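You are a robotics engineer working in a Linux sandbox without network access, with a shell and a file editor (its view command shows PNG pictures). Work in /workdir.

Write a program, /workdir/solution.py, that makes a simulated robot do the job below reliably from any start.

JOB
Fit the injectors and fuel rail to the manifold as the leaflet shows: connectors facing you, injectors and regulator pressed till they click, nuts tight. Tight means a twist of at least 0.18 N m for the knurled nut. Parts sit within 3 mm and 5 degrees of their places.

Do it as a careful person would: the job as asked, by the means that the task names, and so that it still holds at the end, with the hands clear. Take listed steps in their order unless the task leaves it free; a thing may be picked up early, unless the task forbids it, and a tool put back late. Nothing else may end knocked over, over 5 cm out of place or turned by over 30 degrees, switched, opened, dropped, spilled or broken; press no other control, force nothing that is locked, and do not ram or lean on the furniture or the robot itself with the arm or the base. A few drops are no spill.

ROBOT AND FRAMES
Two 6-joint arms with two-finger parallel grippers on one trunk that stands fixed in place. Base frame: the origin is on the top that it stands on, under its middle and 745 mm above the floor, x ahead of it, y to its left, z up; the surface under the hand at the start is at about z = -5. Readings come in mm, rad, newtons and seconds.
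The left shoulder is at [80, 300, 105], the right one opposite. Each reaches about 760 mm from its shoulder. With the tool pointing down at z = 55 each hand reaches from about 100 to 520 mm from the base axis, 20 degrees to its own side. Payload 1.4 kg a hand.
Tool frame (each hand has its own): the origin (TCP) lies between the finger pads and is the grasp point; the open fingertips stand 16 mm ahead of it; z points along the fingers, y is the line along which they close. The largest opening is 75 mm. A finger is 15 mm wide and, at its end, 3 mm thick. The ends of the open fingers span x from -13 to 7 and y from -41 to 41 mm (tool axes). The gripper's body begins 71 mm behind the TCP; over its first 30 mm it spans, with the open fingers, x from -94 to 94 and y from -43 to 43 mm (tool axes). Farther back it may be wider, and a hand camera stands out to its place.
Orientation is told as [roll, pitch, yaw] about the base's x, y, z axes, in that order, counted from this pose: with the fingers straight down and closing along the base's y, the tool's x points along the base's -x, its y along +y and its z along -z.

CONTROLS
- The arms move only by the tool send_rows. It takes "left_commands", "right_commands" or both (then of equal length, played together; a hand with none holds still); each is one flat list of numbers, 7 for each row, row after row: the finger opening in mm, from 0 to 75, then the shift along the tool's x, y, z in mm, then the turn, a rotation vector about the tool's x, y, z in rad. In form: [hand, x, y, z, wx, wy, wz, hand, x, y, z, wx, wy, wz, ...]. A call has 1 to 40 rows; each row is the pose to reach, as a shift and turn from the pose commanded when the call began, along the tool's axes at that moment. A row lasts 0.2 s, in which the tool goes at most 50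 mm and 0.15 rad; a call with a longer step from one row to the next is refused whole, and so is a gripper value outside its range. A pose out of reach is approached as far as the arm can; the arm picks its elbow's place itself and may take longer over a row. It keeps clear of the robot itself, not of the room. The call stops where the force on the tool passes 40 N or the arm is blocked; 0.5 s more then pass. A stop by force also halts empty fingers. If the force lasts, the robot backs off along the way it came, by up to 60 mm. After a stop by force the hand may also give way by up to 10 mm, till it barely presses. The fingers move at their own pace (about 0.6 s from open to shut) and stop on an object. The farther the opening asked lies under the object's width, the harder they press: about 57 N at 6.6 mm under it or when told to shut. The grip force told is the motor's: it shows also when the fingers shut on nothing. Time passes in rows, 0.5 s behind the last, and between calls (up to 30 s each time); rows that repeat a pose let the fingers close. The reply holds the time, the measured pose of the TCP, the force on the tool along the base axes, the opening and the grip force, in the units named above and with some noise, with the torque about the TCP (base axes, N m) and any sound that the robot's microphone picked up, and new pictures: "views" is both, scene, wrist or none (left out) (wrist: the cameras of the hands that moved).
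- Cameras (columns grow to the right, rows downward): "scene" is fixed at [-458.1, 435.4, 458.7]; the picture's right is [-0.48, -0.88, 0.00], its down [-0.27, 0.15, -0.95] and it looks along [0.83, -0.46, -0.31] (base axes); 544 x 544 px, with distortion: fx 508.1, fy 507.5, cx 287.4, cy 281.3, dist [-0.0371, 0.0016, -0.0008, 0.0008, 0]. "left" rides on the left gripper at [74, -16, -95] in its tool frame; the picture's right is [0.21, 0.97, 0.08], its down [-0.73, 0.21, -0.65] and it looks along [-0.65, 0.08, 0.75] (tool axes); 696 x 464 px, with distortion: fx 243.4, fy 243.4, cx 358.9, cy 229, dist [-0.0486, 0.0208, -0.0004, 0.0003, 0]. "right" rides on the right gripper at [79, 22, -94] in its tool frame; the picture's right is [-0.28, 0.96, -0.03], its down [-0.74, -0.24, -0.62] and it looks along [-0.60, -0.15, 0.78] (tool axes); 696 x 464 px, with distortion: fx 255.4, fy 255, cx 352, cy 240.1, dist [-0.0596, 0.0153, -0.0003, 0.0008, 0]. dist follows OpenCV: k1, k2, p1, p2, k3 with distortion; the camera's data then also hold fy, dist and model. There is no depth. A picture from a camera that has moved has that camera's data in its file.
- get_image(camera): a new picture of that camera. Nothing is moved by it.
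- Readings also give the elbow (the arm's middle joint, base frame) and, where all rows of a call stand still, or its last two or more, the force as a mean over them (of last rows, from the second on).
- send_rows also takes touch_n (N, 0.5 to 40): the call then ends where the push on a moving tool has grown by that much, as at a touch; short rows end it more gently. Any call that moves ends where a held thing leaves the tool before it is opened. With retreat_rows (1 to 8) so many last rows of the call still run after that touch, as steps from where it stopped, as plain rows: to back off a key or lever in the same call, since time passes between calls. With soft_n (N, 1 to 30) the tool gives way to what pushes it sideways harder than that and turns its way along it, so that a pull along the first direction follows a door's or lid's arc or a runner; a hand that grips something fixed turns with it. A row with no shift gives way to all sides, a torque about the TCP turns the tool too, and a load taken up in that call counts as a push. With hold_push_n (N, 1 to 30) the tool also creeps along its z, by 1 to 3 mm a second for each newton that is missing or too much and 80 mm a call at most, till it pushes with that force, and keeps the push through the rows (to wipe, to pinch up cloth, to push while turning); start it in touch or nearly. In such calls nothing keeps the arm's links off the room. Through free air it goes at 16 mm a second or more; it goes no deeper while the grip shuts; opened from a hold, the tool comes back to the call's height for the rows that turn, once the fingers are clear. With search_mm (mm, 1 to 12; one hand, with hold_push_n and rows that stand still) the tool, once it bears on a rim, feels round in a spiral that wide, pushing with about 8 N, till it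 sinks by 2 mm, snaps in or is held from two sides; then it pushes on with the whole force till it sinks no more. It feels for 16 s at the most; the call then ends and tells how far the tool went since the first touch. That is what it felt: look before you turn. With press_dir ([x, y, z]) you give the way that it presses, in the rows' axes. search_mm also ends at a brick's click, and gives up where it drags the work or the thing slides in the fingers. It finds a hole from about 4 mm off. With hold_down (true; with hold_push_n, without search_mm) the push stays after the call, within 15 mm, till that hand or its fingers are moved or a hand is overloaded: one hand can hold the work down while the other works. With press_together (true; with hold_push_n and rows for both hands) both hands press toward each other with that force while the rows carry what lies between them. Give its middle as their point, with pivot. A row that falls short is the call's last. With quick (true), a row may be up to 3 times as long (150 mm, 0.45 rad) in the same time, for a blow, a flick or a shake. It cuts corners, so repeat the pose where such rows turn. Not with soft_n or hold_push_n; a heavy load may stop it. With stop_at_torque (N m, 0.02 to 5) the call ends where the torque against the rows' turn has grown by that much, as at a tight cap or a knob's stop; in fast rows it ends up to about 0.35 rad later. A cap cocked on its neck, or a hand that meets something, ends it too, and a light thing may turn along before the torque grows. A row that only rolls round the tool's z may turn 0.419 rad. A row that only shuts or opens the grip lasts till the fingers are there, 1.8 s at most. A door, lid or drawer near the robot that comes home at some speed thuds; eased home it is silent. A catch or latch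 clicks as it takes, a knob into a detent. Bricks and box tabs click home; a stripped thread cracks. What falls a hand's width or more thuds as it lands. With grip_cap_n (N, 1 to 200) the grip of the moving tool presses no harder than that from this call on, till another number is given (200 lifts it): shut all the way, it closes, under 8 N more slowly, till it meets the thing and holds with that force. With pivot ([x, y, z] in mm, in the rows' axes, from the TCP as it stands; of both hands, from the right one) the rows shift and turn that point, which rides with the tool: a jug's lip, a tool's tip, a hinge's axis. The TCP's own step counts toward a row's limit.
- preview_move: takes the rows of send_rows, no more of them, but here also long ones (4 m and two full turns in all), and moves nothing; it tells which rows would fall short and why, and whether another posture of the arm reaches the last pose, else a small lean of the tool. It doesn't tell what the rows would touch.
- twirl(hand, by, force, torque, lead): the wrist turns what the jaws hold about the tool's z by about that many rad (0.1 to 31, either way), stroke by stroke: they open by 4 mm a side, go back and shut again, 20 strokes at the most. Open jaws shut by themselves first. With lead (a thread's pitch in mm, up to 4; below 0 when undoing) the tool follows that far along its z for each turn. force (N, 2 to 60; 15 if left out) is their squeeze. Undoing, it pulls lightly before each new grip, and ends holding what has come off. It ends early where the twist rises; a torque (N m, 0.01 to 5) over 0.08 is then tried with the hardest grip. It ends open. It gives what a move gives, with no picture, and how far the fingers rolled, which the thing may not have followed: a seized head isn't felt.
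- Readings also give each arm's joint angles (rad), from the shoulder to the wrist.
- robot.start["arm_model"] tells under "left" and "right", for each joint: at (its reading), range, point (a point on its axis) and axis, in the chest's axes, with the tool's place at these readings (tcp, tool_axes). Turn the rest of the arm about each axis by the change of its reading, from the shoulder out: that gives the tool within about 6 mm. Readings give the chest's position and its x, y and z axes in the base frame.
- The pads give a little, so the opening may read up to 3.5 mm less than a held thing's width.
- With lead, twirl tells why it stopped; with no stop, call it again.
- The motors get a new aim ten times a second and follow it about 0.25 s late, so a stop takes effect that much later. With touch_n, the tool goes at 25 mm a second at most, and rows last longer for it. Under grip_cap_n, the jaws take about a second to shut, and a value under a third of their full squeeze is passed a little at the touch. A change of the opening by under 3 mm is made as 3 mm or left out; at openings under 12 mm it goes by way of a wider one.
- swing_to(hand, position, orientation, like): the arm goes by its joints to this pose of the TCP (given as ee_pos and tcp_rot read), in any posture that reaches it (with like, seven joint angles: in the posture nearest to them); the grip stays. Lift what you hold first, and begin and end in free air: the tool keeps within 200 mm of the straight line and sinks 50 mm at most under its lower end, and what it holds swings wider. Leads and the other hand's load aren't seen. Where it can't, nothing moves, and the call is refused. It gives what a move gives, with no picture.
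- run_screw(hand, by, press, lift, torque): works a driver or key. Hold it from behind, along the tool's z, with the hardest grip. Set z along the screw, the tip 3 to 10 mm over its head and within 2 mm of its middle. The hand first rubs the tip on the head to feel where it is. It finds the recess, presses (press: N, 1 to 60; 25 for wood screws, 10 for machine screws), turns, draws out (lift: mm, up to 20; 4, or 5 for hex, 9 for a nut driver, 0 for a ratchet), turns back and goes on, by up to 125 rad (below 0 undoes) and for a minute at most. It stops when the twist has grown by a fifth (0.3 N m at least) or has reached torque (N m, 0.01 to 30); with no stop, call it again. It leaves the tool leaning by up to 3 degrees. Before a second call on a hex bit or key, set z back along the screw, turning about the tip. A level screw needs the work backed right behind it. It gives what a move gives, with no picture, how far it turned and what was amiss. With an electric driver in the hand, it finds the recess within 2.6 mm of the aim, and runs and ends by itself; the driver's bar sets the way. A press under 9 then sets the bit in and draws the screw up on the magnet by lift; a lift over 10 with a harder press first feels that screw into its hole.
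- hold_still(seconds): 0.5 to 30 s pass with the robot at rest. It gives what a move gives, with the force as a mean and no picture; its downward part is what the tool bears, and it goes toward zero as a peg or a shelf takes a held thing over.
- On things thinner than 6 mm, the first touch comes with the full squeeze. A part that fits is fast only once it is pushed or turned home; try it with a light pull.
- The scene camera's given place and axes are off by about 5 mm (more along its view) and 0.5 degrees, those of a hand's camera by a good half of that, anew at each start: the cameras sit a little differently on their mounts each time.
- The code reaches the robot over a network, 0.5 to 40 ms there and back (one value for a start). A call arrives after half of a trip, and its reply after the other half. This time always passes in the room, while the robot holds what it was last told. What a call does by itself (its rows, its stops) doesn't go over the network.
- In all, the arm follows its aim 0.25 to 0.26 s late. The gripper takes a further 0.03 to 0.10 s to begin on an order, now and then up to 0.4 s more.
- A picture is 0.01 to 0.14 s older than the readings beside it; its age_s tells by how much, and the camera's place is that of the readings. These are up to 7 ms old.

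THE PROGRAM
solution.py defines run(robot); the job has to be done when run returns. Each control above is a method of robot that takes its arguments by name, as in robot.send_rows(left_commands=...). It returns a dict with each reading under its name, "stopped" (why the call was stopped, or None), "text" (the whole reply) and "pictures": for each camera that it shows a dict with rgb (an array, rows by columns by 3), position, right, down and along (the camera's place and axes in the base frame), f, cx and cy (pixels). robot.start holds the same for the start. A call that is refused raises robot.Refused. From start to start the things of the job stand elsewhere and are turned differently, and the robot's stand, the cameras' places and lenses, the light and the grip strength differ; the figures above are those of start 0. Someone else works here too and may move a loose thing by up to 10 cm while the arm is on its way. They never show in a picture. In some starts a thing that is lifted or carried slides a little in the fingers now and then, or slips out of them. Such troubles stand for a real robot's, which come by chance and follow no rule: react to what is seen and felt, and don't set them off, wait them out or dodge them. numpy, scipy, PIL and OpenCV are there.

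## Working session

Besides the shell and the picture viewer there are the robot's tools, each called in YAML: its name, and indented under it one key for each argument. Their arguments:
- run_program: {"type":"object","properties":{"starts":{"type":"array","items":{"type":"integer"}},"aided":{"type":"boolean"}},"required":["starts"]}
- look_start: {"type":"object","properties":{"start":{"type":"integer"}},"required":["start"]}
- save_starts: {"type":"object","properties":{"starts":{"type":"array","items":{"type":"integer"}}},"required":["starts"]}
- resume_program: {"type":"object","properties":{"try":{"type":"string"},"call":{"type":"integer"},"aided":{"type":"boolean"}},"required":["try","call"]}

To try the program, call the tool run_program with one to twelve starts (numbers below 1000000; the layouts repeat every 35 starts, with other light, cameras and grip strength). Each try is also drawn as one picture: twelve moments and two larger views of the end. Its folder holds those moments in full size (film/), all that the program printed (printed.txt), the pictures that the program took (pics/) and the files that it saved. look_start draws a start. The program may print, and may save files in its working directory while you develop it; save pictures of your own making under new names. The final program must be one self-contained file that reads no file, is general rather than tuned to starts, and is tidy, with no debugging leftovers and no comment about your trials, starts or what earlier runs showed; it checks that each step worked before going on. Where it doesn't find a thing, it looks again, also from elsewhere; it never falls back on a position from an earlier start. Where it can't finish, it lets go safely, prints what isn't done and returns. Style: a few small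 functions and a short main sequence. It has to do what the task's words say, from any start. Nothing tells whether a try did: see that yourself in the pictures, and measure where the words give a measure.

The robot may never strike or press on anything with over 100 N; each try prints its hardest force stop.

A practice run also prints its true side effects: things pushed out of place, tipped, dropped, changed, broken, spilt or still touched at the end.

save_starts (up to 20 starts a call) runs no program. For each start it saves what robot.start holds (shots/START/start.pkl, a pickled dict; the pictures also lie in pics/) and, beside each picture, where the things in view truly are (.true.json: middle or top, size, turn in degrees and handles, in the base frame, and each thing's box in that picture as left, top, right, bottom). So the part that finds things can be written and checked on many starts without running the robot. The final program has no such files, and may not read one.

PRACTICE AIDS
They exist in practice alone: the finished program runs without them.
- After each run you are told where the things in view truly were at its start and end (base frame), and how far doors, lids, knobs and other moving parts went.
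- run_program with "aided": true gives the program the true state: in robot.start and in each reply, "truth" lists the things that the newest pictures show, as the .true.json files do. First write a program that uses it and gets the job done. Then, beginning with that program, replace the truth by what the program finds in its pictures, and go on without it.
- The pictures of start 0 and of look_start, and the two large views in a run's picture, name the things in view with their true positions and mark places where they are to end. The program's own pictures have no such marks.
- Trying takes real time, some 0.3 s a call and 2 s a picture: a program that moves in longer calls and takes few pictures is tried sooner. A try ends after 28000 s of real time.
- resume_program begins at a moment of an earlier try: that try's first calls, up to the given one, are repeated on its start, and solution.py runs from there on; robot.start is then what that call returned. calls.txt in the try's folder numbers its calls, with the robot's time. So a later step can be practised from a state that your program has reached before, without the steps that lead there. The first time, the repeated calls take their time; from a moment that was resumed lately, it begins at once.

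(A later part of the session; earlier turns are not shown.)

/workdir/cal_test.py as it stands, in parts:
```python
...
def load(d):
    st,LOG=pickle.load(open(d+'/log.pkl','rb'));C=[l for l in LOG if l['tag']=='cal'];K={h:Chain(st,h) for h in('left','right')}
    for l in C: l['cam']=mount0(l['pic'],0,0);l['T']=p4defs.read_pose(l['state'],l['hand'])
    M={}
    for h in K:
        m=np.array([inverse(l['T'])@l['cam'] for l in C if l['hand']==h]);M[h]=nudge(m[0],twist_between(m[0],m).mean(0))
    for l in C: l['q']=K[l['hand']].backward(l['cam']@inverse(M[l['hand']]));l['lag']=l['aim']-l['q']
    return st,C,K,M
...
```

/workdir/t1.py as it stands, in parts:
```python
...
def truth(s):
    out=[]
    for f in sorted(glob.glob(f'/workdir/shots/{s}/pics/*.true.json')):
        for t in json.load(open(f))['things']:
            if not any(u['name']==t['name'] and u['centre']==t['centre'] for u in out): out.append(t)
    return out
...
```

```bash
cd /workdir; cat src/k_grip.py
```

```text
# ---------------------------------------------------------------- taking and carrying

# The point gripped, how far ahead of the TCP it lies, the width there, how much wider the fingers open, and a cost.
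Hold = collections.namedtuple("Hold", "point depth width spare cost axes", defaults=[np.eye(3)])
MAKESHIFT = 3
HOLDS = {"seal": [Hold(5.5 * Z, 16, 20, 12, 0), Hold(5.5 * Z, 16, 20, 6, 1), Hold(7.5 * Z, 16, 20, 8, 2), Hold(5 * Z, 13, 20, 6, MAKESHIFT)],
         "spacer": [Hold(54 * Z, 8, 18.8, 12, 0)] + [Hold(z * Z, 13, 18.8, 6, MAKESHIFT) for z in (10, 33, 57)],
         "injector": [Hold(78 * Z, 11, 12, 12, 0), Hold(28 * Z, 11, 19, 12, 0.7),
                      Hold((-17.5, 0, 52.4), 11, 12, 9, MAKESHIFT, about(Y, -np.pi / 2))]
         + [Hold(z * Z, 13.5, width, 6, MAKESHIFT + abs(z - 45) / 50) for z, width in ((10, 9.6), (26, 19), (39, 20), (76, 12))],
         "nut": [Hold(6 * Z, 16, 25.6, 12, 0), Hold(9.5 * Z, 13, 25.6, 6, 2)],
         "regulator": [Hold(40 * Z, 9, 31.4, 12, 0), Hold(42 * Z, 10, 31.4, 12, 0.3), Hold(27 * Z, 6, 40, 12, 1.5),
                       Hold(37.5 * Z, 13, 31.4, 6, MAKESHIFT)],
         "rail": [Hold((0, y, 23), 8, 17.6, 12, abs(y + 10) / 30) for y in (-10, 15, -35)]
         + [Hold((0, y, 23), 13, 17.6, 6, MAKESHIFT + abs(y + 10) / 30) for y in (-10, 25, -45)]
         + [Hold((0, -10, 23.4), 12, 17.8, 10, MAKESHIFT, about(Y, side * np.pi / 2)) for side in (-1, 1)]}
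# Tilts at which a toppled thing may be put down on its way back to standing; from the slight ones it rocks upright.
HALFWAY = {"seal": [0.75], "nut": [np.pi / 2], "spacer": [np.pi / 2], "rail": [-0.3, 0.6, -np.pi / 2]}
SQUEEZE = {"seal": 7, "spacer": 35, "injector": 45, "nut": 25, "regulator": 45, "rail": 200}
PITCHES, YAWS = np.radians(np.arange(-180, 180, 7.5)), np.radians(np.arange(0, 360, 7.5))
HOVER, ASKEW = 40, 0.45


class Grips:
    """All the tool poses, in a thing's own frame, in which the fingers may close on it: by hold, pitch and yaw."""

    def __init__(self, kind, scale):
        points, depths, widths, spares, costs, axes = map(np.array, zip(*HOLDS[kind.name]))
        turns = pose(axes=about(Z, YAWS) @ about(Y, PITCHES[:, None]) @ DOWN)
        self.tools = pose(scale * points, axes)[:, None, None] @ turns @ pose(-depths[:, None] * Z - 0.5 * X)[:, None, None]
        self.widths, self.openings = scale * widths, scale * widths + spares
        self.proper = (costs[:, None, None] < MAKESHIFT) & (PITCHES[:, None] > -1.45) & (PITCHES[:, None] < 1.8)

        def gaps(openings, rises):
            return np.array([[kind.shape.gap(apply(shifted(row, np.outer(rises, Z)[:, None]), hand_balls(round(opening))[:, :3]), 2).min((0, 2))
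                              for row in tools] for tools, opening in zip(self.tools, openings)])
        clear = (gaps(self.widths + 1.5, [0]) > 0) & (kind.shape.gap(apply(self.tools, [CAMERA])[..., 0, :], 30) > 28)
        flat = kind.name in ("seal", "nut", "rail")
        self.costs = np.where(clear, costs[:, None, None] + (3 if flat else 0.4) * PITCHES[:, None] ** 2, np.inf)
        self.frees = gaps(self.widths + 12, [10, 20, 35]) > 1


grips_for = functools.lru_cache(maxsize=None)(Grips)


def tool_costs(arm, tools, width, opening, solid, lift, wanted=True, least=0.6):
    """How awkward it is to come down to each tool pose from so far above; infinite where it can't be done."""
    result = np.full(tools.shape[:-2], np.inf)
    wanted = wanted & (apply(tools, np.vstack((fingers(round(opening)) + PALM).solids))[..., 2].min(-1) > -0.5)
    q = arm.joints_for(shifted(tools[wanted], np.outer([0, 0.2, 0.55, 1], lift * Z)[:, None]))
    margins = arm.margin(q).min(0)
    costs = np.where(margins > 0.025, 4 * np.maximum(0.2 - margins, 0) + 2.5 * np.maximum(0.85 - q[0, :, 2], 0)
                     + 2 * np.maximum(q[0, :, 2] + q[0, :, 3] / 2 - 2.8, 0)
                     + 3 * ramp(TRUNK.gap((tools[wanted] @ arm.mount)[:, :3, 3], 52), 52, 30)
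                     + sum(2 * np.exp(-(norm((q[0] - bad) * LEVERS) / 150) ** 2) for bad in arm.shunned), np.inf)
    for level, opening in [(q[0], width + 2), *((level, opening) for level in q)]:
        left = np.flatnonzero(np.isfinite(costs))
        for batch in (left[first:first + 200] for first in range(0, len(left), 200)):
            gaps, heights = clearance(arm, level[batch], opening, solid, most=6)
            costs[batch] += np.where((gaps > least) & (heights > -0.6), 0.04 * np.maximum(6 - gaps, 0) ** 2 + 3 * (gaps < 0.6), np.inf)
    result[wanted] = costs
    return result


def yaw_costs(kind, exact):
    """The cost of putting a thing down turned about its axis, by yaw at taking and yaw at putting."""
    turns = abs((YAWS - YAWS[:, None] + np.pi) % (2 * np.pi) - np.pi)
    return 0 * turns if kind.round else np.where(turns < 0.01, 0, np.inf) if exact else 0.3 * turns


class Transfer:
    """The ways in which one arm can take a thing from where it lies."""

    def __init__(self, bench, arm, thing, start, anyhow=False):
        self.arm, self.kind, self.grips = arm, thing.kind, grips_for(thing.kind, bench.scale)
        other = bench.other(arm)
        self.solid = sum(bench.screens(thing), arm_shape(other, other.true_joints(PARK, 0)))
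        wanted = np.isfinite(self.grips.costs) & (self.grips.proper | anyhow)
        self.taking = self.costs(start, HOVER, wanted, -2 if anyhow else 0.6) + self.grips.costs

    def costs(self, t, lift, wanted, least=0.6):
        tools = t @ self.grips.tools
        wanted = wanted & ((abs(tools[..., 2, 1]) < ASKEW) | (self.kind.name == "rail"))
        return 4 * abs(tools[..., 2, 1]) + [tool_costs(self.arm, tools[k], width, self.grips.openings[k], self.solid, lift, wanted[k], least)
                                            for k, width in enumerate(self.grips.widths)]

    def to(self, place, lift, final):
        """The cheapest way to a place: cost, arm, number of the hold, tool in the thing's frame, and the thing's pose there."""
        turning = yaw_costs(self.kind, exact=self.kind.name == "rail" or not final)
        taking = np.where((self.grips.frees | (place[2, 2] < 0.99)) & (self.grips.proper | (not final)), self.taking, np.inf)[..., None] + turning
        putting = self.costs(shifted(place, 3 * final * Z), lift - 3 * final, np.isfinite(taking.min(-2)))
        total = taking + (2 * (putting + self.grips.costs) if final else putting)[..., None, :]
        hold, pitch, taken, put = np.unravel_index(total.argmin(), total.shape)
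        tools = self.grips.tools[hold, pitch]
        return total.min(), self.arm, hold, tools[taken], place @ tools[put] @ inverse(tools[taken])


def cheapest(transfers, place, lift, final):
    return min((transfer.to(place, lift, final) for transfer in transfers), key=lambda way: way[0])


def free_places(bench, thing):
    """Resting poses on the bench with room round them, the roomiest and handiest first."""
    spots = RANDOM.uniform([150, -420, 0], [420, 420, 0], (600, 3))
    rests = thing.kind.rests
    if thing.kind.name in HALFWAY:
        rests = thing.kind.resting(np.outer([0] + HALFWAY[thing.kind.name] * int(thing.pose[2, 2] < 0.5), Y))
    places = pose(spots, about(Z, RANDOM.uniform(-np.pi, np.pi, 600))) @ RANDOM.choice(rests, 600)
    room = sum(bench.screens(thing), Shape()).gap(apply(places, thing.kind.shape.skin(10)), 50).min(1)
    return places[[k for k in np.argsort(abs(spots[:, 1]) / 12 - room) if room[k] > 12]]


def plan(bench, thing, place, lift):
    """A way to the place or, failing that, to a spot on the bench from which there is one. Tells which it is."""
    transfers = [Transfer(bench, arm, thing, thing.pose, anyhow=True) for arm in bench.arms]
    best = cheapest(transfers, place, lift, True) if place is not None else (np.inf,)
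    least, direct, tried = best[0] - 1.2, True, 0
    for spot in free_places(bench, thing)[:150] if least > min(transfer.taking.min() for transfer in transfers) + 2.5 else []:
        there = cheapest(transfers, spot, HOVER, False)
        if there[0] < least:
            on = [Transfer(bench, arm, thing, there[4]) for arm in bench.arms] if place is not None else []
            cost, tried = there[0] + (min(cheapest(on, place, lift, True)[0], 100 - 80 * spot[2, 2]) if on else 0), tried + 1
            if cost < least:
                least, best, direct = cost, there, False
            if tried >= (6 if least < 20 else 20 if least < 60 else 40):
                break
    if np.isinf(best[0]):
        raise Hemmed(f"no hand can take the {thing.kind.name}")
    log('plan', thing.kind.name, thing.middle, 'direct' if direct else 'relay', '%.2f' % best[0], best[1].name, 'hold', best[2], 'pitch %.0f' % np.degrees(np.arctan2(best[3][2, 0], -best[3][2, 2])), best[4][:3, 3])  # DBG
    return direct, *best[1:]


def drawn_back(tool):
    """The pose near a grip from which the open hand can go straight up, with no finger under the thing."""
    return tool @ pose(-18 * Z * (abs(tool[2, 1]) > ASKEW + 0.05))


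def way_out(bench, thing):
    """The shortest slide after which a thing can go straight up, as the arms' mounts overhang the bench."""
    slides = np.multiply.outer(np.arange(0, 160, 8), circle(16))
    skins = apply(thing.pose, thing.kind.shape.skin(4)) + slides[:, :, None]
    under = np.minimum(TRUNK.gap(skins + 20 * Z, 6), TRUNK.gap(skins + 45 * Z, 6)).min(-1) < 5
    room = sum(bench.screens(thing), Shape()).gap(skins + 5 * Z, 2).min(-1)
    barred = np.minimum.accumulate(room) < room[0] - 1
    return slides.reshape(-1, 3)[np.argmin(norm(slides) + 1000 * under + 300 * barred)]


def take(bench, arm, thing, hold, tool):
    """Looks at a thing from just above it and, unless it is seen to have shifted, grips it and lifts it."""
    grips, expected = grips_for(thing.kind, bench.scale), thing.pose
    bench.approach(arm, thing.pose @ tool, HOVER, grips.openings[hold])
    picture = arm.look()
    in_view = sum(bench.screens(thing), Shape()).hides(picture.eye, apply(thing.pose, thing.kind.inside)).mean() < 0.4
    if in_view and arm.doubt(arm.motors) > 1:
        align(picture, thing.kind.shape, thing.pose, bench.screens(thing), 0)
    if not bench.refit(thing, [picture]) and in_view:
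        raise Moved(f"the {thing.kind.name} is gone")
    if norm((thing.pose @ tool - expected @ tool)[:3, 3]) > 5 + thing.kind.radius / 40:
        return
    near = drawn_back(thing.pose @ tool)
    arm.settle(shifted(near, 32 * Z), 2, tries=2)
    arm.settle(shifted(near, 14 * Z), 1.5)
    arm.settle(near, 1.2, tries=3, speed=5)
    if not np.allclose(near, thing.pose @ tool):
        arm.settle(thing.pose @ tool, 1.2, tries=3, speed=5)
    arm.set_jaws(0, SQUEEZE[thing.kind.name])
    log('  grip', thing.kind.name, 'width', arm.width, 'of %.1f' % grips.widths[hold], arm.reply[arm.name + '_finger_force'], 'off', (inverse(thing.pose @ tool) @ arm.tool)[:3, 3])  # DBG
    if not (-9 if thing.kind.name == "seal" else -4.5) < arm.width - grips.widths[hold] < 3:
        arm.set_jaws(grips.openings[hold])
        arm.rise(HOVER)
        raise Moved(f"the fingers missed the {thing.kind.name}")
    slid = (inverse(arm.tool) @ thing.pose @ tool)[:3, 3] * [1, 0, 1]
    arm.part, thing.fast = thing, False
    arm.grip = arm.first_grip = shifted(inverse(tool), slid)
    if (slide := way_out(bench, thing)).any():
        thing.pose = shifted(thing.pose, slide)
        arm.trace(shifted(arm.tool, 4 * Z), shifted(arm.tool, slide + 4 * Z), speed=5)
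    arm.rise(HOVER)


def let_go(arm):
    arm.part.pose, arm.part = arm.held, None
    arm.trace(arm.tool)
    arm.set_jaws(arm.width + 13)
    arm.bias = np.zeros(6)
    arm.trace(drawn_back(arm.tool), speed=5)
    arm.rise(60)


def sight(bench, arm):
    """Measures with both cameras how a thing that is held over the manifold sits in the hand."""
    kind, pictures = arm.part.kind, [bench.register(hand.look()) for hand in bench.arms]
    screens = bench.screens() + [(fingers(round(arm.width)) + PALM + PALM.moved(pose([-3, 0, 6]))).moved(arm.tool)]
    first, pads, across, fits = arm.tool @ arm.first_grip, apply(arm.tool, [10 * Z])[0], arm.first_grip[1] * [1, 1, 1, 0], []
    squash = np.eye(4) - np.outer(across, across) * (1 - (arm.width + 1) / (20 * bench.scale) if kind.name == "seal" else 0)
    for slide, tries, worth in (2.5, 60, 1), (6, 200, 0.75):
        twists = leeway(first, [slide, 0.5, slide], [0.012, 0.025 * slide, 0.012], pads, arm.tool[:3, :3])
        t, support, _ = fit(kind.shape, first @ squash, pictures, twists, screens, tries, 7 + 2 * slide)
        fits.append((worth * support, t @ np.linalg.inv(squash)))
        if support > 0.8 * kind.support:
            break
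    support, t = max(fits, key=lambda one: one[0])
    log('    sight', kind.name, '%.2f' % support, len(fits), (twist_between(arm.held, t).reshape(2, 3) @ arm.tool[:3, :3] * [[1], [57]]).ravel())  # DBG
    snap('sight', kind, t @ squash, pictures, screens)  # DBG
    if support > 0.4 * kind.support:
        arm.grip = inverse(arm.tool) @ t


def put_down(bench, arm, place):
    thing, tool = arm.part, place @ inverse(arm.grip)
    bench.approach(arm, tool, HOVER)
    arm.settle(shifted(tool, 8 * Z), 2)
    arm.trace(shifted(tool, -1.5 * Z), speed=3)
    let_go(arm)
    thing.pose = place
    if thing.kind.name in ("seal", "rail") and place[2, 2] < 0.99:
        raise Moved(f"the {thing.kind.name} was left to rock")


def bring(bench, thing, place, lift):
    """Carries a thing to so far above a place, by way of the bench if need be. Returns the arm and the pose to reach."""
    for _ in range(5):
        direct, arm, hold, tool, goal = plan(bench, thing, place, lift)
        take(bench, arm, thing, hold, tool)
        if arm.part and direct:
            bench.approach(arm, goal @ tool, lift)
            return arm, goal
        if arm.part:
            put_down(bench, arm, goal)
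    raise Mishap(f"the {thing.kind.name} can't be brought to its place")


def plan_shove(bench, arm, thing):
    """The best stroke by which the shut fingers push a thing toward open ground: its cost, the arm, and the first and last pose."""
    count, skin, ways, solid = 50000, apply(thing.pose, thing.kind.shape.skin(3)), circle(36), bench.solid(arm, thing)
    room = sum(bench.screens(thing), Shape()).gap(skin + np.multiply.outer([0, 15, 30, 45], ways)[:, :, None], 40).min(-1)
    costs = np.where(room.min(0) > min(room[0, 0], 2) - 2, norm(thing.middle + 45 * ways - 250 * X) / 30 - room[-1] / 15, np.inf)
    k, behind, share = RANDOM.integers(36, size=count), RANDOM.uniform(8, 55, (count, 1)), RANDOM.uniform(0.1, 0.6, count)
    tips = thing.middle * [1, 1, 0] + np.outer(skin[:, 2].min() + share * np.ptp(skin[:, 2]), Z) - behind * ways[k]
    firsts = pose(tips, spin(RANDOM.normal(size=(count, 3)) * [0.5, 0.5, 0]) @ about(Z, RANDOM.choice(YAWS, count)) @ DOWN) @ pose(-16 * Z)
    costs = costs[k] + behind[:, 0] / 15 + share + tool_costs(arm, firsts, 0, 2, solid + thing.shape, HOVER, np.isfinite(costs[k]))
    for part in 0.35, 0.7, 1:
        lasts = shifted(firsts, part * (behind + 30) * ways[k])
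        costs += tool_costs(arm, lasts, 0, 2, solid, 20, np.isfinite(costs)) / 3
    return costs.min(), arm, firsts[costs.argmin()], lasts[costs.argmin()]


def shove(bench, thing):
    for arm in bench.arms:
        bench.park(arm)
    cost, arm, first, last = min((plan_shove(bench, arm, thing) for arm in bench.arms), key=lambda way: way[0])
    if np.isinf(cost):
        raise Hemmed(f"no hand can get at the {thing.kind.name}")
    log('shove', thing.kind.name, arm.name, '%.2f' % cost, first[:3, 3], last[:3, 3], first[:3, 2])  # DBG
    bench.approach(arm, first, HOVER, 1)
    arm.settle(shifted(first, 14 * Z), 1.5)
    arm.settle(first, 1.5, tries=2, speed=5)
    arm.trace(last, speed=2.5)
    arm.rise(HOVER)
    thing.pose = shifted(thing.pose, (last - first)[:3, 3] / 2)
    raise Moved(f"the {thing.kind.name} was pushed along")


def set_aside(bench, thing):
    """Puts a thing where there is room round it; if no hand can take it, it is pushed."""
    try:
        _, arm, hold, tool, goal = plan(bench, thing, None, HOVER)
    except Hemmed:
        return shove(bench, thing)
    take(bench, arm, thing, hold, tool)
    if arm.part:
        put_down(bench, arm, goal)
```

```bash
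cd /workdir; cat src/i_move.py src/j_bench.py
```

```text
# ---------------------------------------------------------------- keeping clear

LEVERS = np.array([400, 450, 400, 230, 180, 130])


@functools.lru_cache(maxsize=None)
def hand_balls(opening):
    """Points on the gripper, each with the room that it needs."""
    coarse, fine = FINGER.skin(9), FINGER.skin(3)
    finger = np.vstack([fine[fine[:, 2] > -10], coarse[coarse[:, 2] <= -10]]) + [0, opening / 2, 0]
    points = np.vstack([finger, finger * [1, -1, 1], PALM.skin(14)])
    return np.c_[points, np.clip(0.05 * (norm(points - 16 * Z) - 20), 0, 5)]


def balls(arm, q, opening, load=np.zeros((0, 3))):
    """Centres and radii of balls that cover a load, the hand, its camera and, last, the arm."""
    tool, joints, axes = arm.links(q)
    camera = np.c_[np.linspace([-20, 0, -125], apply(arm.mount, [-12 * Z])[0], 5), [10, 10, 10, 12, 20]]
    hand = np.vstack([np.c_[load, np.zeros(len(load))], hand_balls(round(opening)), camera])
    shoulder, elbow, wrist, centre = np.moveaxis(joints[..., 1:5, :], -2, 0)
    links = [centre - 58 * arm.side * axes[..., 4, :], wrist, 0.75 * wrist + 0.25 * elbow, 0.45 * wrist + 0.55 * elbow,
             elbow, 0.7 * elbow + 0.3 * shoulder]
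    centres = np.concatenate([apply(tool, hand[:, :3]), np.stack(links, -2)], -2)
    return apply(arm.trim @ arm.foot, centres), np.r_[hand[:, 3], 40, 40, 42, 50, 60, 42]


def arm_shape(arm, q):
    """The room that an arm takes up, with some to spare."""
    centres, radii = balls(arm, q, arm.width)
    ball = np.vstack([circle(8), 0.6 * circle(4) + 0.9 * Z, 0.6 * circle(4) - 0.9 * Z])
    shape = fingers(round(arm.width)) + PALM + (arm.part.kind.shape.moved(arm.grip) if arm.part else Shape())
    return shape.moved(arm.tool_at(q)) + Shape([centre + 1.25 * radius * ball
                                                for centre, radius in [*zip(centres[-11:], radii[-11:]), (arm.base + 10 * X, 66)]])


def clearance(arm, q, opening, solid, load=np.zeros((0, 3)), most=25):
    """For each posture, how far the arm stays from the solid and from its own upper arm, and how far above the bench."""
    centres, radii = balls(arm, q, opening, load)
    gaps = np.concatenate([solid.gap(centres[:, :-11], most + 5), solid.gap(centres[:, -11:], most + 60)], 1) - radii
    shoulder, elbow = np.moveaxis(arm.links(q)[1][:, 1:3, None], 1, 0)
    ahead, way = centres[:, -7::-5] - shoulder, unit(elbow - shoulder)
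    own = norm(ahead - np.clip((ahead * way).sum(-1), 0, UPPER_ARM)[..., None] * way) - 53
    return np.minimum(gaps.min(1), own.min(1)), (centres[..., 2] - radii).min(1)


def route(arm, goal, opening, solid, load):
    """Postures by which the arm gets to a goal, keeping the more clear the farther it is from both ends."""
    ends = np.array([arm.joints, goal])
    if np.isnan(goal).any():
        raise Mishap("a pose is out of reach")
    end_gaps, end_heights = clearance(arm, ends, opening, solid, load)

    def free(q):
        away = np.maximum(norm((q[:, None] - ends) * LEVERS) - 50, 0)
        gaps, heights = clearance(arm, q, opening, solid, load)
        return ((gaps >= np.minimum(22, (np.minimum(0.7 * end_gaps - 0.5, np.minimum(end_gaps - 0.5, 10)) + 0.12 * away).min(1)))
                & (heights >= np.minimum(85, (end_heights - 8 + 0.25 * away).min(1))))

    centres = np.vstack([ends, ends.mean(0)])
    rises = np.zeros((3, 6))
    rises[:, 1:3] = np.linalg.pinv(arm.jacobian(centres, arm.forward(centres)[:, :3, 3])[:, :3, 1:3], rcond=0.08)[..., 2]
    for spread in (0.0004, 0.0015, 0.003):
        nodes = (centres + RANDOM.uniform(20, 260, (25, 3, 1)) * (rises + spread * RANDOM.normal(size=(25, 3, 6)))).reshape(-1, 6)
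        nodes = arm.true_joints(np.clip(np.vstack([nodes, PARK]), *(arm.limits + [0.03, -0.03]).T), 0)
        nodes = np.vstack([ends, nodes[free(nodes)]])
        lengths, tested = norm((nodes[:, None] - nodes) * LEVERS) + 60, set()
        while len(tested) < 150 and (before := dijkstra(lengths, indices=0, return_predecessors=True)[1])[1] >= 0:
            path = [1]
            while path[0]:
                path.insert(0, before[path[0]])
            for a, b in set(itertools.pairwise(path)) - tested:
                tested.add((a, b))
                if not free(np.linspace(nodes[a], nodes[b], int(lengths[a, b] / 16))).all():
                    lengths[a, b] = lengths[b, a] = 0
                    break
            else:
                return nodes[path[1:]]
    raise Mishap(f"the {arm.name} arm finds no free way")


def viewpoint(arm, points, landmarks, solid, screen, other_eyes):
    """A posture from which the arm's camera sees the points well, and the landmarks too, from another side than other eyes."""
    middle, count = points.mean(0), 30000
    ways = unit(RANDOM.normal(size=(count, 3)) * [1, 1, 0.6] + 0.9 * Z)
    distances = RANDOM.uniform(150, 300, count) + 0.3 * norm(points - middle).max()
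    right = unit(np.cross(ways, RANDOM.normal(size=(count, 3))))
    axes = np.stack([right, np.cross(right, ways), -ways], -1) @ spin(RANDOM.normal(size=(count, 3)) * [0.12, 0.25, 0] - 0.3 * X)
    cameras = pose(middle + distances[:, None] * ways, axes)
    q, seen = arm.joints_for(cameras @ inverse(arm.mount)), apply(inverse(cameras), np.vstack([middle, landmarks]))
    outside = ramp((abs(seen[..., :2] / np.maximum(seen[..., 2:], 1) + [0, 0.15]) / [1.3, 0.7]).max(-1), 0.65, 1)
    costs = distances / 120 + norm((q - arm.joints) * LEVERS) / 1200 + 2 * outside[:, 0] + 2 * outside[:, 1:].mean(1) ** (1 if landmarks is points else 2)
    costs += sum(2 * (ways @ unit(eye - middle)) ** 2 for eye in other_eyes) + norm((q[:, None] - SURVEY) * LEVERS).min(1) / 400
    order = np.flatnonzero((arm.margin(q) > 0.05) & (ways[:, 2] > 0.3))
    order, least, best = order[np.argsort(costs[order])][:3000], np.inf, np.full(6, np.nan)
    while len(order) and costs[order[0]] + 0.5 < least:
        batch, order = order[:150], order[150:]
        gaps, heights = clearance(arm, q[batch], arm.width, solid)
        for k in batch[(gaps >= 25) & (heights > 50)][:25]:
            cost = costs[k] + 5 * screen.hides(cameras[k, :3, 3], np.vstack([points, points + 12 * unit(points - middle)])).mean()
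            least, best = (cost, q[k]) if cost < least else (least, best)
    return best


# ---------------------------------------------------------------- what stands where

class Thing:
    def __init__(self, kind, t):
        self.kind, self.pose, self.mishaps = kind, t, 0
        self.fitted = self.fast = self.hemmed = False
        if kind.name in ("seal", "spacer") and t[2, 2] < 0:
            self.pose = t @ pose(kind.skin.max(0) * Z, DOWN)

    @property
    def shape(self):
        return self.kind.shape.moved(self.pose)

    @property
    def middle(self):
        return apply(self.pose, [self.kind.middle])[0]


def align(picture, shape, t, screens, swing):
    """Corrects a picture's pose, and for now its arm's, by where it shows a shape whose pose is known."""
    arm, doubt = picture.arm, picture.arm.doubt(picture.motors)
    twists = leeway(t, 1.5 + doubt, swing, picture.tool[:3, 3])
    seen, support, _ = fit(shape, t, [picture], twists, screens, 60 + int(60 * doubt), 12 + 3 * doubt)
    log('    register', arm.name, '%.2f' % support, twist_between(picture.tool, t @ inverse(seen) @ picture.tool) * [1, 1, 1, 1e3, 1e3, 1e3], 'doubt %.1f' % doubt)  # DBG
    if support > 0.25:
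        arm.trim = t @ inverse(seen) @ arm.trim
        picture.locate()
    return picture


class Bench:
    """The arms, and all that is known of the things round them."""

    def __init__(self, arms):
        self.arms, self.things, self.latest = arms, [], None
        for arm in arms:
            lift_clear(arm)
        for variety in 0, 0.08, 0.12:
            pictures = survey(arms, variety)
            points = calibrate(arms, pictures)
            self.manifold, support, self.scale = find_manifold(pictures)
            log('manifold', support, self.scale)  # DBG
            if support > 0.36 - variety:
                break
        else:
            raise Mishap("the manifold was not found")
        balance_colours(arms, pictures, self.manifold, self.scale)
        self.kinds, self.block = make_kinds(self.scale), MANIFOLD.moved(scale=self.scale)
        self.fixed = [self.block.moved(self.manifold), find_leaflet(points, self.manifold), find_neighbours(pictures), TRUNK]
        self.take_stock(pictures)
        for p in pictures: keep(p, 'cal')  # DBG
        if len(self.things) < sum(kind.count for kind in self.kinds.values()):
            self.search()

    def site(self, at, z):
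        """The pose at a place of the manifold's drawing."""
        return self.manifold @ pose(self.scale * np.array([*at, z]))

    def other(self, arm):
        return self.arms[arm is self.arms[0]]

    def screens(self, *but):
        held = [arm.part for arm in self.arms]
        return self.fixed + [thing.shape for thing in self.things if thing not in [*but, *held]]

    def solid(self, arm, *but):
        """All that an arm has to keep clear of."""
        return sum(self.screens(*but), arm_shape(self.other(arm), self.other(arm).joints))

    def take_stock(self, pictures, near=None):
        """Looks for the things that are missing: first for clear sightings, then for fainter and tumbled ones."""
        for least, tumbled in [(0.8, False), (0.8, True), (0.68, False), (0.68, True)] + [(0.6, False), (0.6, True)] * (near is None):
            for kind in self.kinds.values():
                known = [thing.pose for thing in self.things if thing.kind is kind]
                if not known and kind.name == "rail":
                    t, support = (find_toppled_rail if tumbled else find_rail)(kind, pictures, self.scale, self.screens())
                    self.things += [Thing(kind, t)] if support > least * kind.support else []
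                elif len(known) < kind.count:
                    self.things += [Thing(kind, t) for t in sightings(kind, pictures, self.screens(), known, least, tumbled, near)]
        tint_layer.cache_clear()
        log('stock', *[f'{t.kind.name}{t.middle.round()}' for t in self.things])  # DBG

    def travel(self, arm, goal, opening=None):
        """Takes an arm and its load to a posture, round whatever is in the way."""
        arm.trim, arm.bias = np.eye(4), np.zeros(6)
        arm.recall_aim()
        load = apply(arm.grip, arm.part.kind.shape.skin(7)) if arm.part else np.zeros((0, 3))
        postures = route(arm, goal, arm.width, self.solid(arm), load)
        log('  travel', arm.name, len(postures), goal)  # DBG
        arm.glide(arm.aim_for(arm.motors_for(postures)), speed=30 if arm.part else 40, rest=1)
        if opening and abs(opening - arm.width) > 2:
            arm.play([arm.aim], opening)

    def park(self, arm):
        """Takes an arm out of the way; if the other one bars that and is empty, it goes first."""
        for mover in (arm, self.other(arm), arm):
            if norm((arm.aim - PARK) * LEVERS) > 30 and not mover.part:
                with contextlib.suppress(Mishap):
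                    self.travel(mover, mover.true_joints(PARK, 0))

    def approach(self, arm, tool, lift, opening=None):
        """Takes a hand to so far above a pose."""
        self.park(self.other(arm))
        self.latest = arm, arm.joints_for(tool)
        self.travel(arm, arm.joints_for(arm.within_reach(shifted(tool, lift * Z))), opening)

    def view(self, arms, points, thing=None, other_eyes=()):
        """Has the arms in turn take pictures of the points, each from another side; of a thing's, with the manifold in view."""
        pictures, landmarks = [], apply(self.manifold, self.scale * np.c_[PORTS + STUDS, [0] * 6]) if thing else points
        for arm in arms:
            goal = viewpoint(arm, points, landmarks, self.solid(arm), self.solid(arm, thing), [*other_eyes, *(p.eye for p in pictures)])
            with contextlib.suppress(Mishap):
                self.travel(arm, goal, 1)
                pictures.append(arm.look())
        return pictures

    def register(self, picture):
        """Aligns a picture by the manifold."""
        other = self.other(picture.arm)
        rails = [thing for thing in self.things if thing.fitted and thing.kind.name == "rail"]
        shape = sum((rail.kind.shape.moved(pose(RAIL_HEIGHT * self.scale * Z)) for rail in rails), self.block)
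        screens = self.screens(*rails)[len(self.fixed):] + [arm_shape(other, other.joints)]
        return align(picture, shape, self.manifold, screens, 0.005)

    def refit(self, thing, pictures, shift=2.0, tumbled=False):
        """Brings a thing's pose up to date, and tells whether the pictures show it near there."""
        screens = self.screens(thing)
        t, support, _ = fit(thing.kind.shape, thing.pose, pictures, thing.kind.leeway(thing.pose, shift, tumbled), screens, 40, 12)
        worth, t = right_way_round(thing.kind, t, support, pictures, screens, tumbled)
        log('    refit', thing.kind.name, '%.2f %.2f' % (support, worth), twist_between(thing.pose, t) * [1, 1, 1, 57, 57, 57])  # DBG
        snap('refit', thing.kind, t, pictures, screens)  # DBG
        if worth > 0.45:
            thing.pose = t
        return worth > 0.45

    def search(self, near=None):
        """Looks from above for things that are missing: round a place, or all over the bench."""
        everywhere, pictures = [[x, y, 0] for y in range(490, -500, -140) for x in range(90, 700, 140)], []
        for spot in everywhere if near is None else near * [1, 1, 0] + np.vstack([0 * Z, 110 * circle(7)]):
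            arm = self.arms[int((spot if near is None else near)[1] < 0)]
            self.park(self.other(arm))
            pictures += self.view([arm], spot + 150 * circle(12), other_eyes=spot + circle(3))
        pickle.dump((near, [pack(p) for p in pictures]), open('s/%04d_search.pkl' % CALLS[0], 'wb'))  # DBG
        if pictures:
            self.take_stock(pictures, near)

    def loose(self, name):
        """The things of a kind that are not fitted yet; if none is known, the whole bench is searched."""
        for _ in range(3):
            things = [thing for thing in self.things if thing.kind.name == name and not thing.fitted]
            if things:
                return things
            self.search()
        raise Mishap(f"no {name} was found")

    def find_again(self, thing):
        count = len(self.things)
        self.things.remove(thing)
        self.search(thing.middle)
        if len(self.things) < count:
            self.search()
        for found in self.things[count - 1:]:
            if found.kind is thing.kind and norm(found.middle - thing.middle) < 10:
                found.mishaps, found.fast, found.hemmed = thing.mishaps, thing.fast, thing.hemmed
```

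```bash
cd /workdir; cat lg mis pf.py; ls runs | tail -14; N=40 W=200 ./lg 042_start15 'plan|MISHAP' | tail -30
```

```text
#!/bin/bash
grep -v 'None stops so far' runs/$1/out.txt | awk -v a=${A:-0} '$1+0>=a || $1+0==0' | grep -E "${2:-MISHAP|!!|Error|Mishap}" | sed -E "s/'//g; s/\.0\b//g; s/ +/ /g; s/\[ /[/g; s/,//g; s/\(the readings.*//; s/; the commanded.*//" | cut -c1-${W:-170} | head -n ${N:-30}
#!/bin/bash
for d in runs/$1_*; do echo "== $d"; grep -h "MISHAP" $d/out.txt | sed -E "s/^([0-9]+) [0-9]+ MISHAP /\1 /; s/\[\(\[.*//; s/the (left|right) arm stopped: (stopped)?( in row [0-9]+)?//; s/\(the readings.*measured one//; s/; the commanded.*measured one//; s/'//g; s/, (trace|glide), play, check//; s/set_in, bring, //; s/the force on the tool passed its limit at/force/; s/the held thing left the tool/SLIP/" | cut -c1-100 | head -${N:-10}; done
def judge(robot,b):
    T={}
    for c in ([-60,60],[-60,-60],[80,0]):
        for a in b.arms:
            b.park(b.other(a));b.view([a],apply(b.site(c,50),60*circle(8)))
            for t in robot.truth: T[(t['name'],*np.round(np.array(t['centre'])/1).tolist())]=t
    for a in b.arms: b.park(a)
    robot.get_image(camera='scene')
    for t in robot.truth: T[(t['name'],*np.round(np.array(t['centre'])/1).tolist())]=t
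    pickle.dump((b.scale,list(T.values())),open('truth.pkl','wb'))
def run(robot):
    robot=Spy(robot);b=None
    try:
        b=begin(robot)
        if CALLS[0]<20 and 'drop_test' in globals(): return drop_test(b)
        for n,sites,f in STEPS:
            for at in sites:
                if not any(t.fitted and t.kind.name==n and offset(b.site(at,0),t.pose)[0]<9 for t in b.things): install(b,n,at,f)
        log('ALLDONE')
    except Exception: log('FAILED',traceback.format_exc()[-500:])
    if b: judge(robot,b)
038_start5
039_start1
040_start17
041_start17
042_start15
042_start16
042_start17
042_start37
042_start40
042_start42
042_start48
042_start55
042_start56
042_start57
108 177 plan seal [322.74 220.21 4.54] direct 2.56 left hold 0 pitch 15 [383.09 -105.62 40.6 ]
164 258 plan seal [383.55 -105.65 47.83] direct 4.59 left hold 0 pitch 7 [383.09 -105.62 40.6 ]
182 279 MISHAP the fingers missed the seal [set_in bring take] [([384 -106 39] tilt 18 yaw 163 [30 47])]
224 363 plan seal [383.91 -105.64 47.28] direct 4.80 right hold 0 pitch 15 [383.09 -105.62 40.6 ]
238 391 MISHAP the fingers missed the seal [set_in bring take] [([385 -106 38] tilt 15 yaw 161 [31 46])]
281 461 plan seal [384.12 -105.62 47.65] direct 5.81 right hold 0 pitch -15 [383.09 -105.62 40.6 ]
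293 483 MISHAP the right hand has lost its part [set_in bring take rise trace play check] [([386 -107 39] tilt 17 yaw 148 [31 47])]
323 530 plan seal [384.21 -106.42 48.34] relay 2.12 right hold 0 pitch 7 [158.76 -96.45 0. ]
337 578 MISHAP the fingers missed the seal [set_in bring take] [([386 -107 39] tilt 18 yaw 148 [31 47])]
377 643 plan seal [383.52 -104.83 46.39] relay 3.49 right hold 0 pitch -15 [165.83 -99.15 0. ]
404 705 plan seal [165.49 -98.97 4.51] direct 3.32 left hold 0 pitch 7 [383.09 -105.62 40.6 ]
461 794 plan seal [383.91 -105.54 47.6 ] relay 2.16 left hold 0 pitch -7 [155.8 -14.67 0. ]
484 846 plan seal [155.62 -14.32 4.51] direct 3.32 left hold 0 pitch 7 [383.09 -105.62 40.6 ]
522 900 plan seal [378.09 -444.31 4.53] direct 0.39 right hold 0 pitch 0 [387.16 -179.51 40.49]
534 923 MISHAP the right arm stopped: stopped in row 5 (right hand): the held thing left the tool
564 955 plan seal [377.18 -443.87 4.49] direct 0.43 right hold 0 pitch 0 [387.16 -179.51 40.49]
598 1001 plan seal [565.63 259.05 3.93] relay 0.74 left hold 0 pitch -15 [150.67 13.96 0. ]
621 1054 plan seal [150.57 13.59 4.51] direct 0.39 right hold 0 pitch 0 [391.23 -253.41 40.37]
676 1149 plan injector [423.21 -85.94 56.59] relay 2.41 right hold 0 pitch 45 [353.28 160.74 9.62]
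703 1202 plan spacer [434.73 -403.44 30.8 ] direct 0.36 right hold 0 pitch -30 [406.33 -67.28 44.6 ]
716 1221 MISHAP the right arm stopped: stopped in row 5 (right hand): the held thing left the tool
746 1256 plan spacer [493.5 -322.91 8.45] relay 3.89 right hold 3 pitch 53 [168.16 -148.07 0. ]
765 1294 plan spacer [168. -147.92 30.17] direct 0.60 left hold 0 pitch -38 [406.33 -67.28 44.6 ]
812 1353 plan spacer [218.34 -431.61 30.96] direct 0.31 right hold 0 pitch -22 [414.46 -215.08 44.38]
853 1416 plan injector [311.29 -6.98 9.52] relay 4.65 left hold 3 pitch 68 [152.04 -115.42 9.62]
874 1446 plan injector [152.37 -62.64 9.7 ] direct 1.10 left hold 0 pitch 45 [379.03 -31.7 32.15]
965 1567 plan injector [318.02 121.47 9.7 ] direct 1.39 right hold 0 pitch 45 [383.1 -105.6 32.03]
1057 1702 plan injector [536.66 263.94 11.37] direct 3.68 left hold 0 pitch -75 [387.17 -179.5 31.92]
1063 1713 MISHAP the injector is gone [set_in bring take] [([559 262 0] tilt 90 yaw -35 [-12 11])]
1088 1744 plan injector [547.41 256.05 10.05] direct 4.87 left hold 0 pitch 68 [387.17 -179.5 31.92]
```

```bash
cd /workdir; cat j1.py; python3 j1.py 042; cat q9.py; df -h . | tail -1; free -m
```

```text
import pickle,glob,numpy as np,sys
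np.set_printoptions(suppress=True,linewidth=200,precision=1)
for f in sorted(glob.glob('runs/%s_*/truth.pkl'%sys.argv[1])):
    if 'ALLDONE' not in open(f[:-9]+'out.txt').read(): print(f,'FAILED');continue
    s,T=pickle.load(open(f,'rb'))
    g=lambda n:[t for t in T if n in t['name'] and 'stand' not in t['name']]
    r=g('fuel')[0];h=np.mean([t['centre'][2] for t in g('seal')]) if g('seal') else np.nan
    I=sorted(g('orange'),key=lambda t:-t['centre'][1])
    print(f[5:-10],'%.2f'%s,'yaw',[int((t['yaw']-r['yaw']+45)%90-45) for t in I],'tilt',max(t['tilt'] for t in I+g('nut')+g('pressure')+g('seal')+[r]),'z',*[np.array([(t['centre'][2]-h)/s for t in g(n)]) for n in('seal','orange','spacer','nut','fuel','pressure')])
runs/042_start15/truth.pkl FAILED
042_start16 1.07 yaw [0, 0, 0, 0] tilt 1 z [0. 0. 0. 0.] [29.8 29.8 29.8 29.8] [32.6 32.6] [78.2 78.2] [82.8] [123.8]
042_start17 0.98 yaw [0, 0, -2, -3] tilt 1 z [0. 0. 0. 0.] [29.6 29.6 29.6 29.6] [32.6 32.6] [77.5 77.5] [82.6] [123.4]
runs/042_start37/truth.pkl FAILED
042_start40 1.07 yaw [0, 0, 1, 1] tilt 1 z [0. 0. 0. 0.] [29.9 29.9 29.9 29.9] [32.7 32.7] [78.5 78.5] [83.2] [123.3]
042_start42 0.94 yaw [1, 0, 0, 0] tilt 0 z [0. 0. 0. 0.] [29.6 29.6 29.6 29.6] [32.8 32.8] [78.3 78.3] [82.6] [123.9]
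042_start48 1.08 yaw [0, 0, 1, 0] tilt 180 z [0. 0. 0. 0.] [29.6 29.6 29.6 29.6] [32.4 32.4] [77.8 77.8] [82.4] [123.2]
042_start55 1.04 yaw [2, 1, 0, 0] tilt 1 z [0. 0. 0. 0.] [29.9 28.9 29.9 28.9] [31.8 31.8] [78. 78.] [82.8] [123.3]
042_start56 0.93 yaw [0, 1, 1, 1] tilt 1 z [0. 0. 0. 0.] [29. 29. 29. 29.] [32.2 32.2] [77.4 77.4] [82.7] [123.6]
042_start57 1.02 yaw [1, 0, 0, 0] tilt 2 z [0. 0. 0. 0.] [29.4 29.4 29.4 29.4] [32.4 32.4] [77.5 77.5] [82.4] [123.6]
import glob,re,numpy as np
np.set_printoptions(suppress=True,linewidth=200,precision=1)
R=[];N=[]
for f in sorted(glob.glob('runs/0[34]*/out.txt')):
    feel=None;thud=0;cur=None
    for l in open(f):
        if ' grip ' in l: cur=l.split()[3];w=l.split()[5:8]
        if cur!='seal': continue
        m=re.search(r'feel .*-> \[(.*?)\] seen .*?\] \[(.*?)\]',l)
        if m: feel=np.array(m[1].split(),float);thud=0;F=eval(m[2]);tt=re.search(r"'tilt', (\d+)",l);tt=int(tt[1]) if tt else -1
        if 'thud' in l: thud+=1
        m=re.search(r'inspect seal aside (\S+) height (\S+) tilt (\S+)',l)
        if feel is not None and (m or 'MISHAP' in l):
            R.append([np.hypot(*feel[:2]),feel[2],F[2],min(tt,180-tt),*(map(float,m.groups()) if m else [99]*3),thud]);N.append(f[5:16]+':'+l.split()[0]);feel=None
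R=np.array(R);print(len(R))
for lo,hi in [(-9,-3),(-3,-2),(-2,-1),(-1,0),(0,1),(1,9)]:
    k=(R[:,1]>=lo)&(R[:,1]<hi);print(lo,hi,k.sum(),np.median(R[k],0) if k.any() else '')
for r,n in zip(R,N):
    if r[4]>1.6 or r[6]>9 or r[7]: print(n,r)
/dev/vda        252G   12G   71G  14% /
               total        used        free      shared  buff/cache   available
Mem:            3984         385        3604          13         236        3598
Swap:              0           0           0
```

```bash
cd /workdir; python3 - <<'E'
import pickle
s,T=pickle.load(open('runs/042_start48/truth.pkl','rb'))
for t in T:
    if t['tilt']>5: print(t['name'],t['tilt'],t['centre'])
E
python3 q9.py; cat dbg.py | head -80
```

```text
injector seal 180 [374.0, -244.0, 50.0]
injector seal 180 [373.0, -162.0, 50.0]
204
-9 -3 2 [ 1.  -3.6  0.8  1.   0.8  0.1  0.7  0. ]
-3 -2 12 [ 0.8 -2.3  0.6  1.   0.7 -0.1  1.1  0. ]
-2 -1 22 [ 0.5 -1.6  0.4  1.   0.7  0.1  1.3  0. ]
-1 0 96 [ 0.7 -0.4  2.2  1.   0.7  3.9  1.3  0. ]
0 1 62 [0.8 0.2 2.4 1.  0.9 4.  1.4 0. ]
1 9 10 [0.9 1.6 1.8 1.5 1.  4.2 1.9 0. ]
032_start13:237 [ 0.9 -1.1  0.2 21.   2.4 -2.8 18.2  0. ]
032_start2/:104 [ 1.4 -0.9  1.6  2.   1.7  3.2 11.4  0. ]
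032_start2/:153 [ 2.3  0.   0.5  1.   2.   2.7 15.7  0. ]
033_start2/:213 [ 0.6  0.7  2.   1.   1.2  1.9 11.5  0. ]
033_start5/:167 [ 0.9  0.3  2.3  2.   2.4  2.7 15.6  0. ]
035_start14:168 [ 0.8 -0.7  1.6  1.   1.6  2.3 13.9  0. ]
035_start18:282 [ 1.3 -0.2  3.8  2.   1.7  3.7  6.5  0. ]
037_start20:371 [ 0.6  2.4  6.1  2.  99.  99.  99.   0. ]
038_start10:110 [ 1.2 -0.2  1.   1.   1.1  2.3 11.   0. ]
038_start17:143 [ 1.5 -0.3  1.   3.   1.7  4.1  4.2  0. ]
038_start24:196 [ 0.7 -0.4  2.1  3.   1.2  2.  12.3  0. ]
042_start15:659 [ 0.6  0.2  2.4  0.   0.7  2.  11.   0. ]
042_start16:386 [ 1.9  6.8 16.6  1.  99.  99.  99.   0. ]
042_start17:128 [0.8 0.5 4.4 1.  1.7 4.5 3.  0. ]
042_start37:108 [ 0.2 -2.9  1.5  2.   3.5  4.2 13.9  0. ]
042_start37:145 [ 1.3 -1.5  0.7  5.   4.   4.3 23.2  0. ]
042_start37:286 [ 0.5 -1.8  0.2  1.  99.  99.  99.   2. ]
042_start40:277 [ 0.5 -0.1  1.5  4.   2.4  2.9 15.7  0. ]
042_start42:385 [ 0.9 -1.   1.7  1.   1.8  3.  16.1  0. ]
042_start56:108 [ 1.4 -0.6  1.4  3.   1.7  2.3 15.4  0. ]
042_start57:197 [ 0.9 -0.8  2.2  1.   1.9  3.6 10.7  0. ]

import pickle,time,os,base64,zlib,traceback
OUT=open('out.txt','w');CALLS=[0,0.0];T0=time.time();NS=[0];os.makedirs('s',exist_ok=True)
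import collections
def log(*a): print('%d %.0f'%tuple(CALLS),*a,file=OUT,flush=True)
np.set_printoptions(suppress=True,linewidth=200,precision=2)
def slim(r): return {k:v for k,v in r.items() if k!='pictures'}
def pack(p,tag='',**kw): return dict(tag=tag,hand=p.arm.name,errors=p.arm.errors.copy(),foot=p.arm.foot,told_mount=p.arm.told_mount,gains=getattr(p.arm,'gains',None),jpg=cv2.imencode('.jpg',p.rgb,[1,97,cv2.IMWRITE_JPEG_SAMPLING_FACTOR,cv2.IMWRITE_JPEG_SAMPLING_FACTOR_444])[1],**{k:v for k,v in p.__dict__.items() if k in('opening','lens','distortion','motors','lag','pose','tool','joints')},**kw)
LOG=[]
def keep(p,tag,**kw): LOG.append(pack(p,tag,**kw));return p
def dump(robot,**kw): pickle.dump((slim(robot.start),LOG,kw),open('log.pkl','wb'))
def vcrop(p,c,size,out=330,up=Z,gain=1.):
    z=unit(c-p.eye);x=unit(np.cross(z,up));y=np.cross(z,x);g=np.linspace(-size/2,size/2,out);U,V=np.meshgrid(g,g)
    uv=p.project(c+U[...,None]*x+V[...,None]*y).astype(np.float32);im=cv2.remap(p.rgb[...,::-1],uv[...,0],uv[...,1],cv2.INTER_CUBIC)
    if gain!=1: im=(255*(im/255.)**(1/gain)).astype(np.uint8)
    def f(P):
        d=np.asarray(P,float)-p.eye;d=d*(norm(c-p.eye)/(d@z))[...,None];return (np.stack([d@x,d@y],-1)/size+.5)*(out-1)
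    return im,f
def snap(tag,kind,t,pictures,screens=()):
    ims=[];c=apply(t,[(kind.skin.min(0)+kind.skin.max(0))/2])[0]
    for p in pictures[:4]:
        im,f=vcrop(p,c,2*kind.radius+40,520 if kind.name=='rail' else 260,up=Z+.01*X,gain=1.2)
        for u in f(outline(kind.shape,t,p,screens)[0]): cv2.circle(im,tuple((np.clip(u,-999,999)*16).astype(int)),10,(255,0,255),-1,cv2.LINE_AA,4)
        cv2.putText(im,'%d %s %s'%(CALLS[0],tag,p.arm.name[0]),(3,14),0,.5,(0,255,255),1,cv2.LINE_AA);ims.append(im)
    if ims: cv2.imwrite('s/%04d_%s.jpg'%(CALLS[0],tag),np.hstack(ims))
    if KEEP: pickle.dump((kind.name,t,[pack(p) for p in pictures]),open('s/%04d_%s.pkl'%(CALLS[0],tag),'wb'))
KEEP=True
STD=('stops so','t:','left_','right_','chest ','left joints','right joints')
class Spy:
    def __init__(s,robot): s.r=robot;s.start=robot.start;s.Refused=robot.Refused;s.truth=[]
    def __getattr__(s,n):
        f=getattr(s.r,n)
        def g(**k):
            try: r=f(**k)
            except s.Refused as e: log('!! refused',n,e);raise
            CALLS[0]+=1;CALLS[1]=r.get('t',CALLS[1]);s.truth=r.get('truth') or s.truth
            x=[l for l in r['text'].split('\n') if l and not l.startswith(STD)]
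            if (x or r.get('stopped')) and n!='get_image': log('!!',n,r.get('stopped'),' | '.join(x)[:400])
            return r
        return g
def save_state(b,tag=''):
    S=dict(call=CALLS[0],manifold=b.manifold,scale=b.scale,fixed=[f.solids for f in b.fixed[1:3]],things=[(t.kind.name,{k:v for k,v in t.__dict__.items() if k!='kind'}) for t in b.things],
           arms=[dict({k:v for k,v in a.__dict__.items() if k not in('robot','reply','part')},part=b.things.index(a.part) if a.part else None,reply={k:v for k,v in a.reply.items() if k.startswith(('left_','right_'))}) for a in b.arms])
    pickle.dump(S,open('s/%04d_state.pkl'%CALLS[0],'wb'));log('== state',tag,'cpu %.0f real %.0f'%(time.process_time(),time.time()-T0))
def load_state(S,robot):
    b=Bench.__new__(Bench);b.manifold,b.scale=S['manifold'],S['scale'];b.kinds=make_kinds(b.scale);b.block=MANIFOLD.moved(scale=b.scale)
    b.fixed=[b.block.moved(b.manifold),*map(Shape,S['fixed']),TRUNK];b.things=[];b.arms=[];b.latest=None;CALLS[0]=S['call']
    for n,d in S['things']: t=Thing(b.kinds[n],d['pose']);t.__dict__.update(d);b.things.append(t)
    for d in S['arms']:
        a=Arm.__new__(Arm);a.shunned=[];a.__dict__.update(d);a.robot=robot;a.part=None if d['part'] is None else b.things[d['part']];b.arms.append(a)
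        if robot: a.hear(robot.start)
    return b
def tr(robot,name,near=None):
    L=[t for t in robot.truth if name in t['name']]
    if near is not None: L=sorted(L,key=lambda t:norm(np.array(t['centre'])-near))[:1]
    return [(t['centre'],'tilt',t['tilt'],'yaw',t['yaw'],t['foot_top_z']) for t in L]
def shot(b,tag,c,size=70,arms=None):
    ims=[vcrop(a.look(),c,size,260,up=Z+.01*X,gain=1.2)[0] for a in arms or b.arms];cv2.putText(ims[0],'%d %s'%(CALLS[0],tag),(3,14),0,.5,(0,255,255),1,cv2.LINE_AA);cv2.imwrite('s/%04d_%s.jpg'%(CALLS[0],tag),np.hstack(ims))
ROBOT=[None]
def begin(robot):
    ROBOT[0]=robot
    if STATE: return load_state(STATE,robot)
    arms=[Arm(robot,n) for n in('left','right')]
    for S in STATES:
        if all(abs(d['told_mount']-a.told_mount).max()<.6 for d,a in zip(S['arms'],arms)):
            for a in arms: a.glide([a.aim-[0,.25,0,0,0,0]],opening=0);a.recall_aim();a.glide([PARK])
            n=CALLS[0];b=load_state(S,robot);CALLS[0]=n
            for a in b.arms: a.hear(arms[1].reply)
            return b
    b=Bench(arms);save_state(b,'survey');dump(robot);LOG.clear();return b
def true(thing,arm=None):
    c=apply(arm.tool@arm.grip,[thing.kind.middle])[0] if arm and arm.part else thing.middle
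    return tr(ROBOT[0],dict(injector='orange',rail='fuel',regulator='pressure').get(thing.kind.name,thing.kind.name),c) if ROBOT[0] else ''
```

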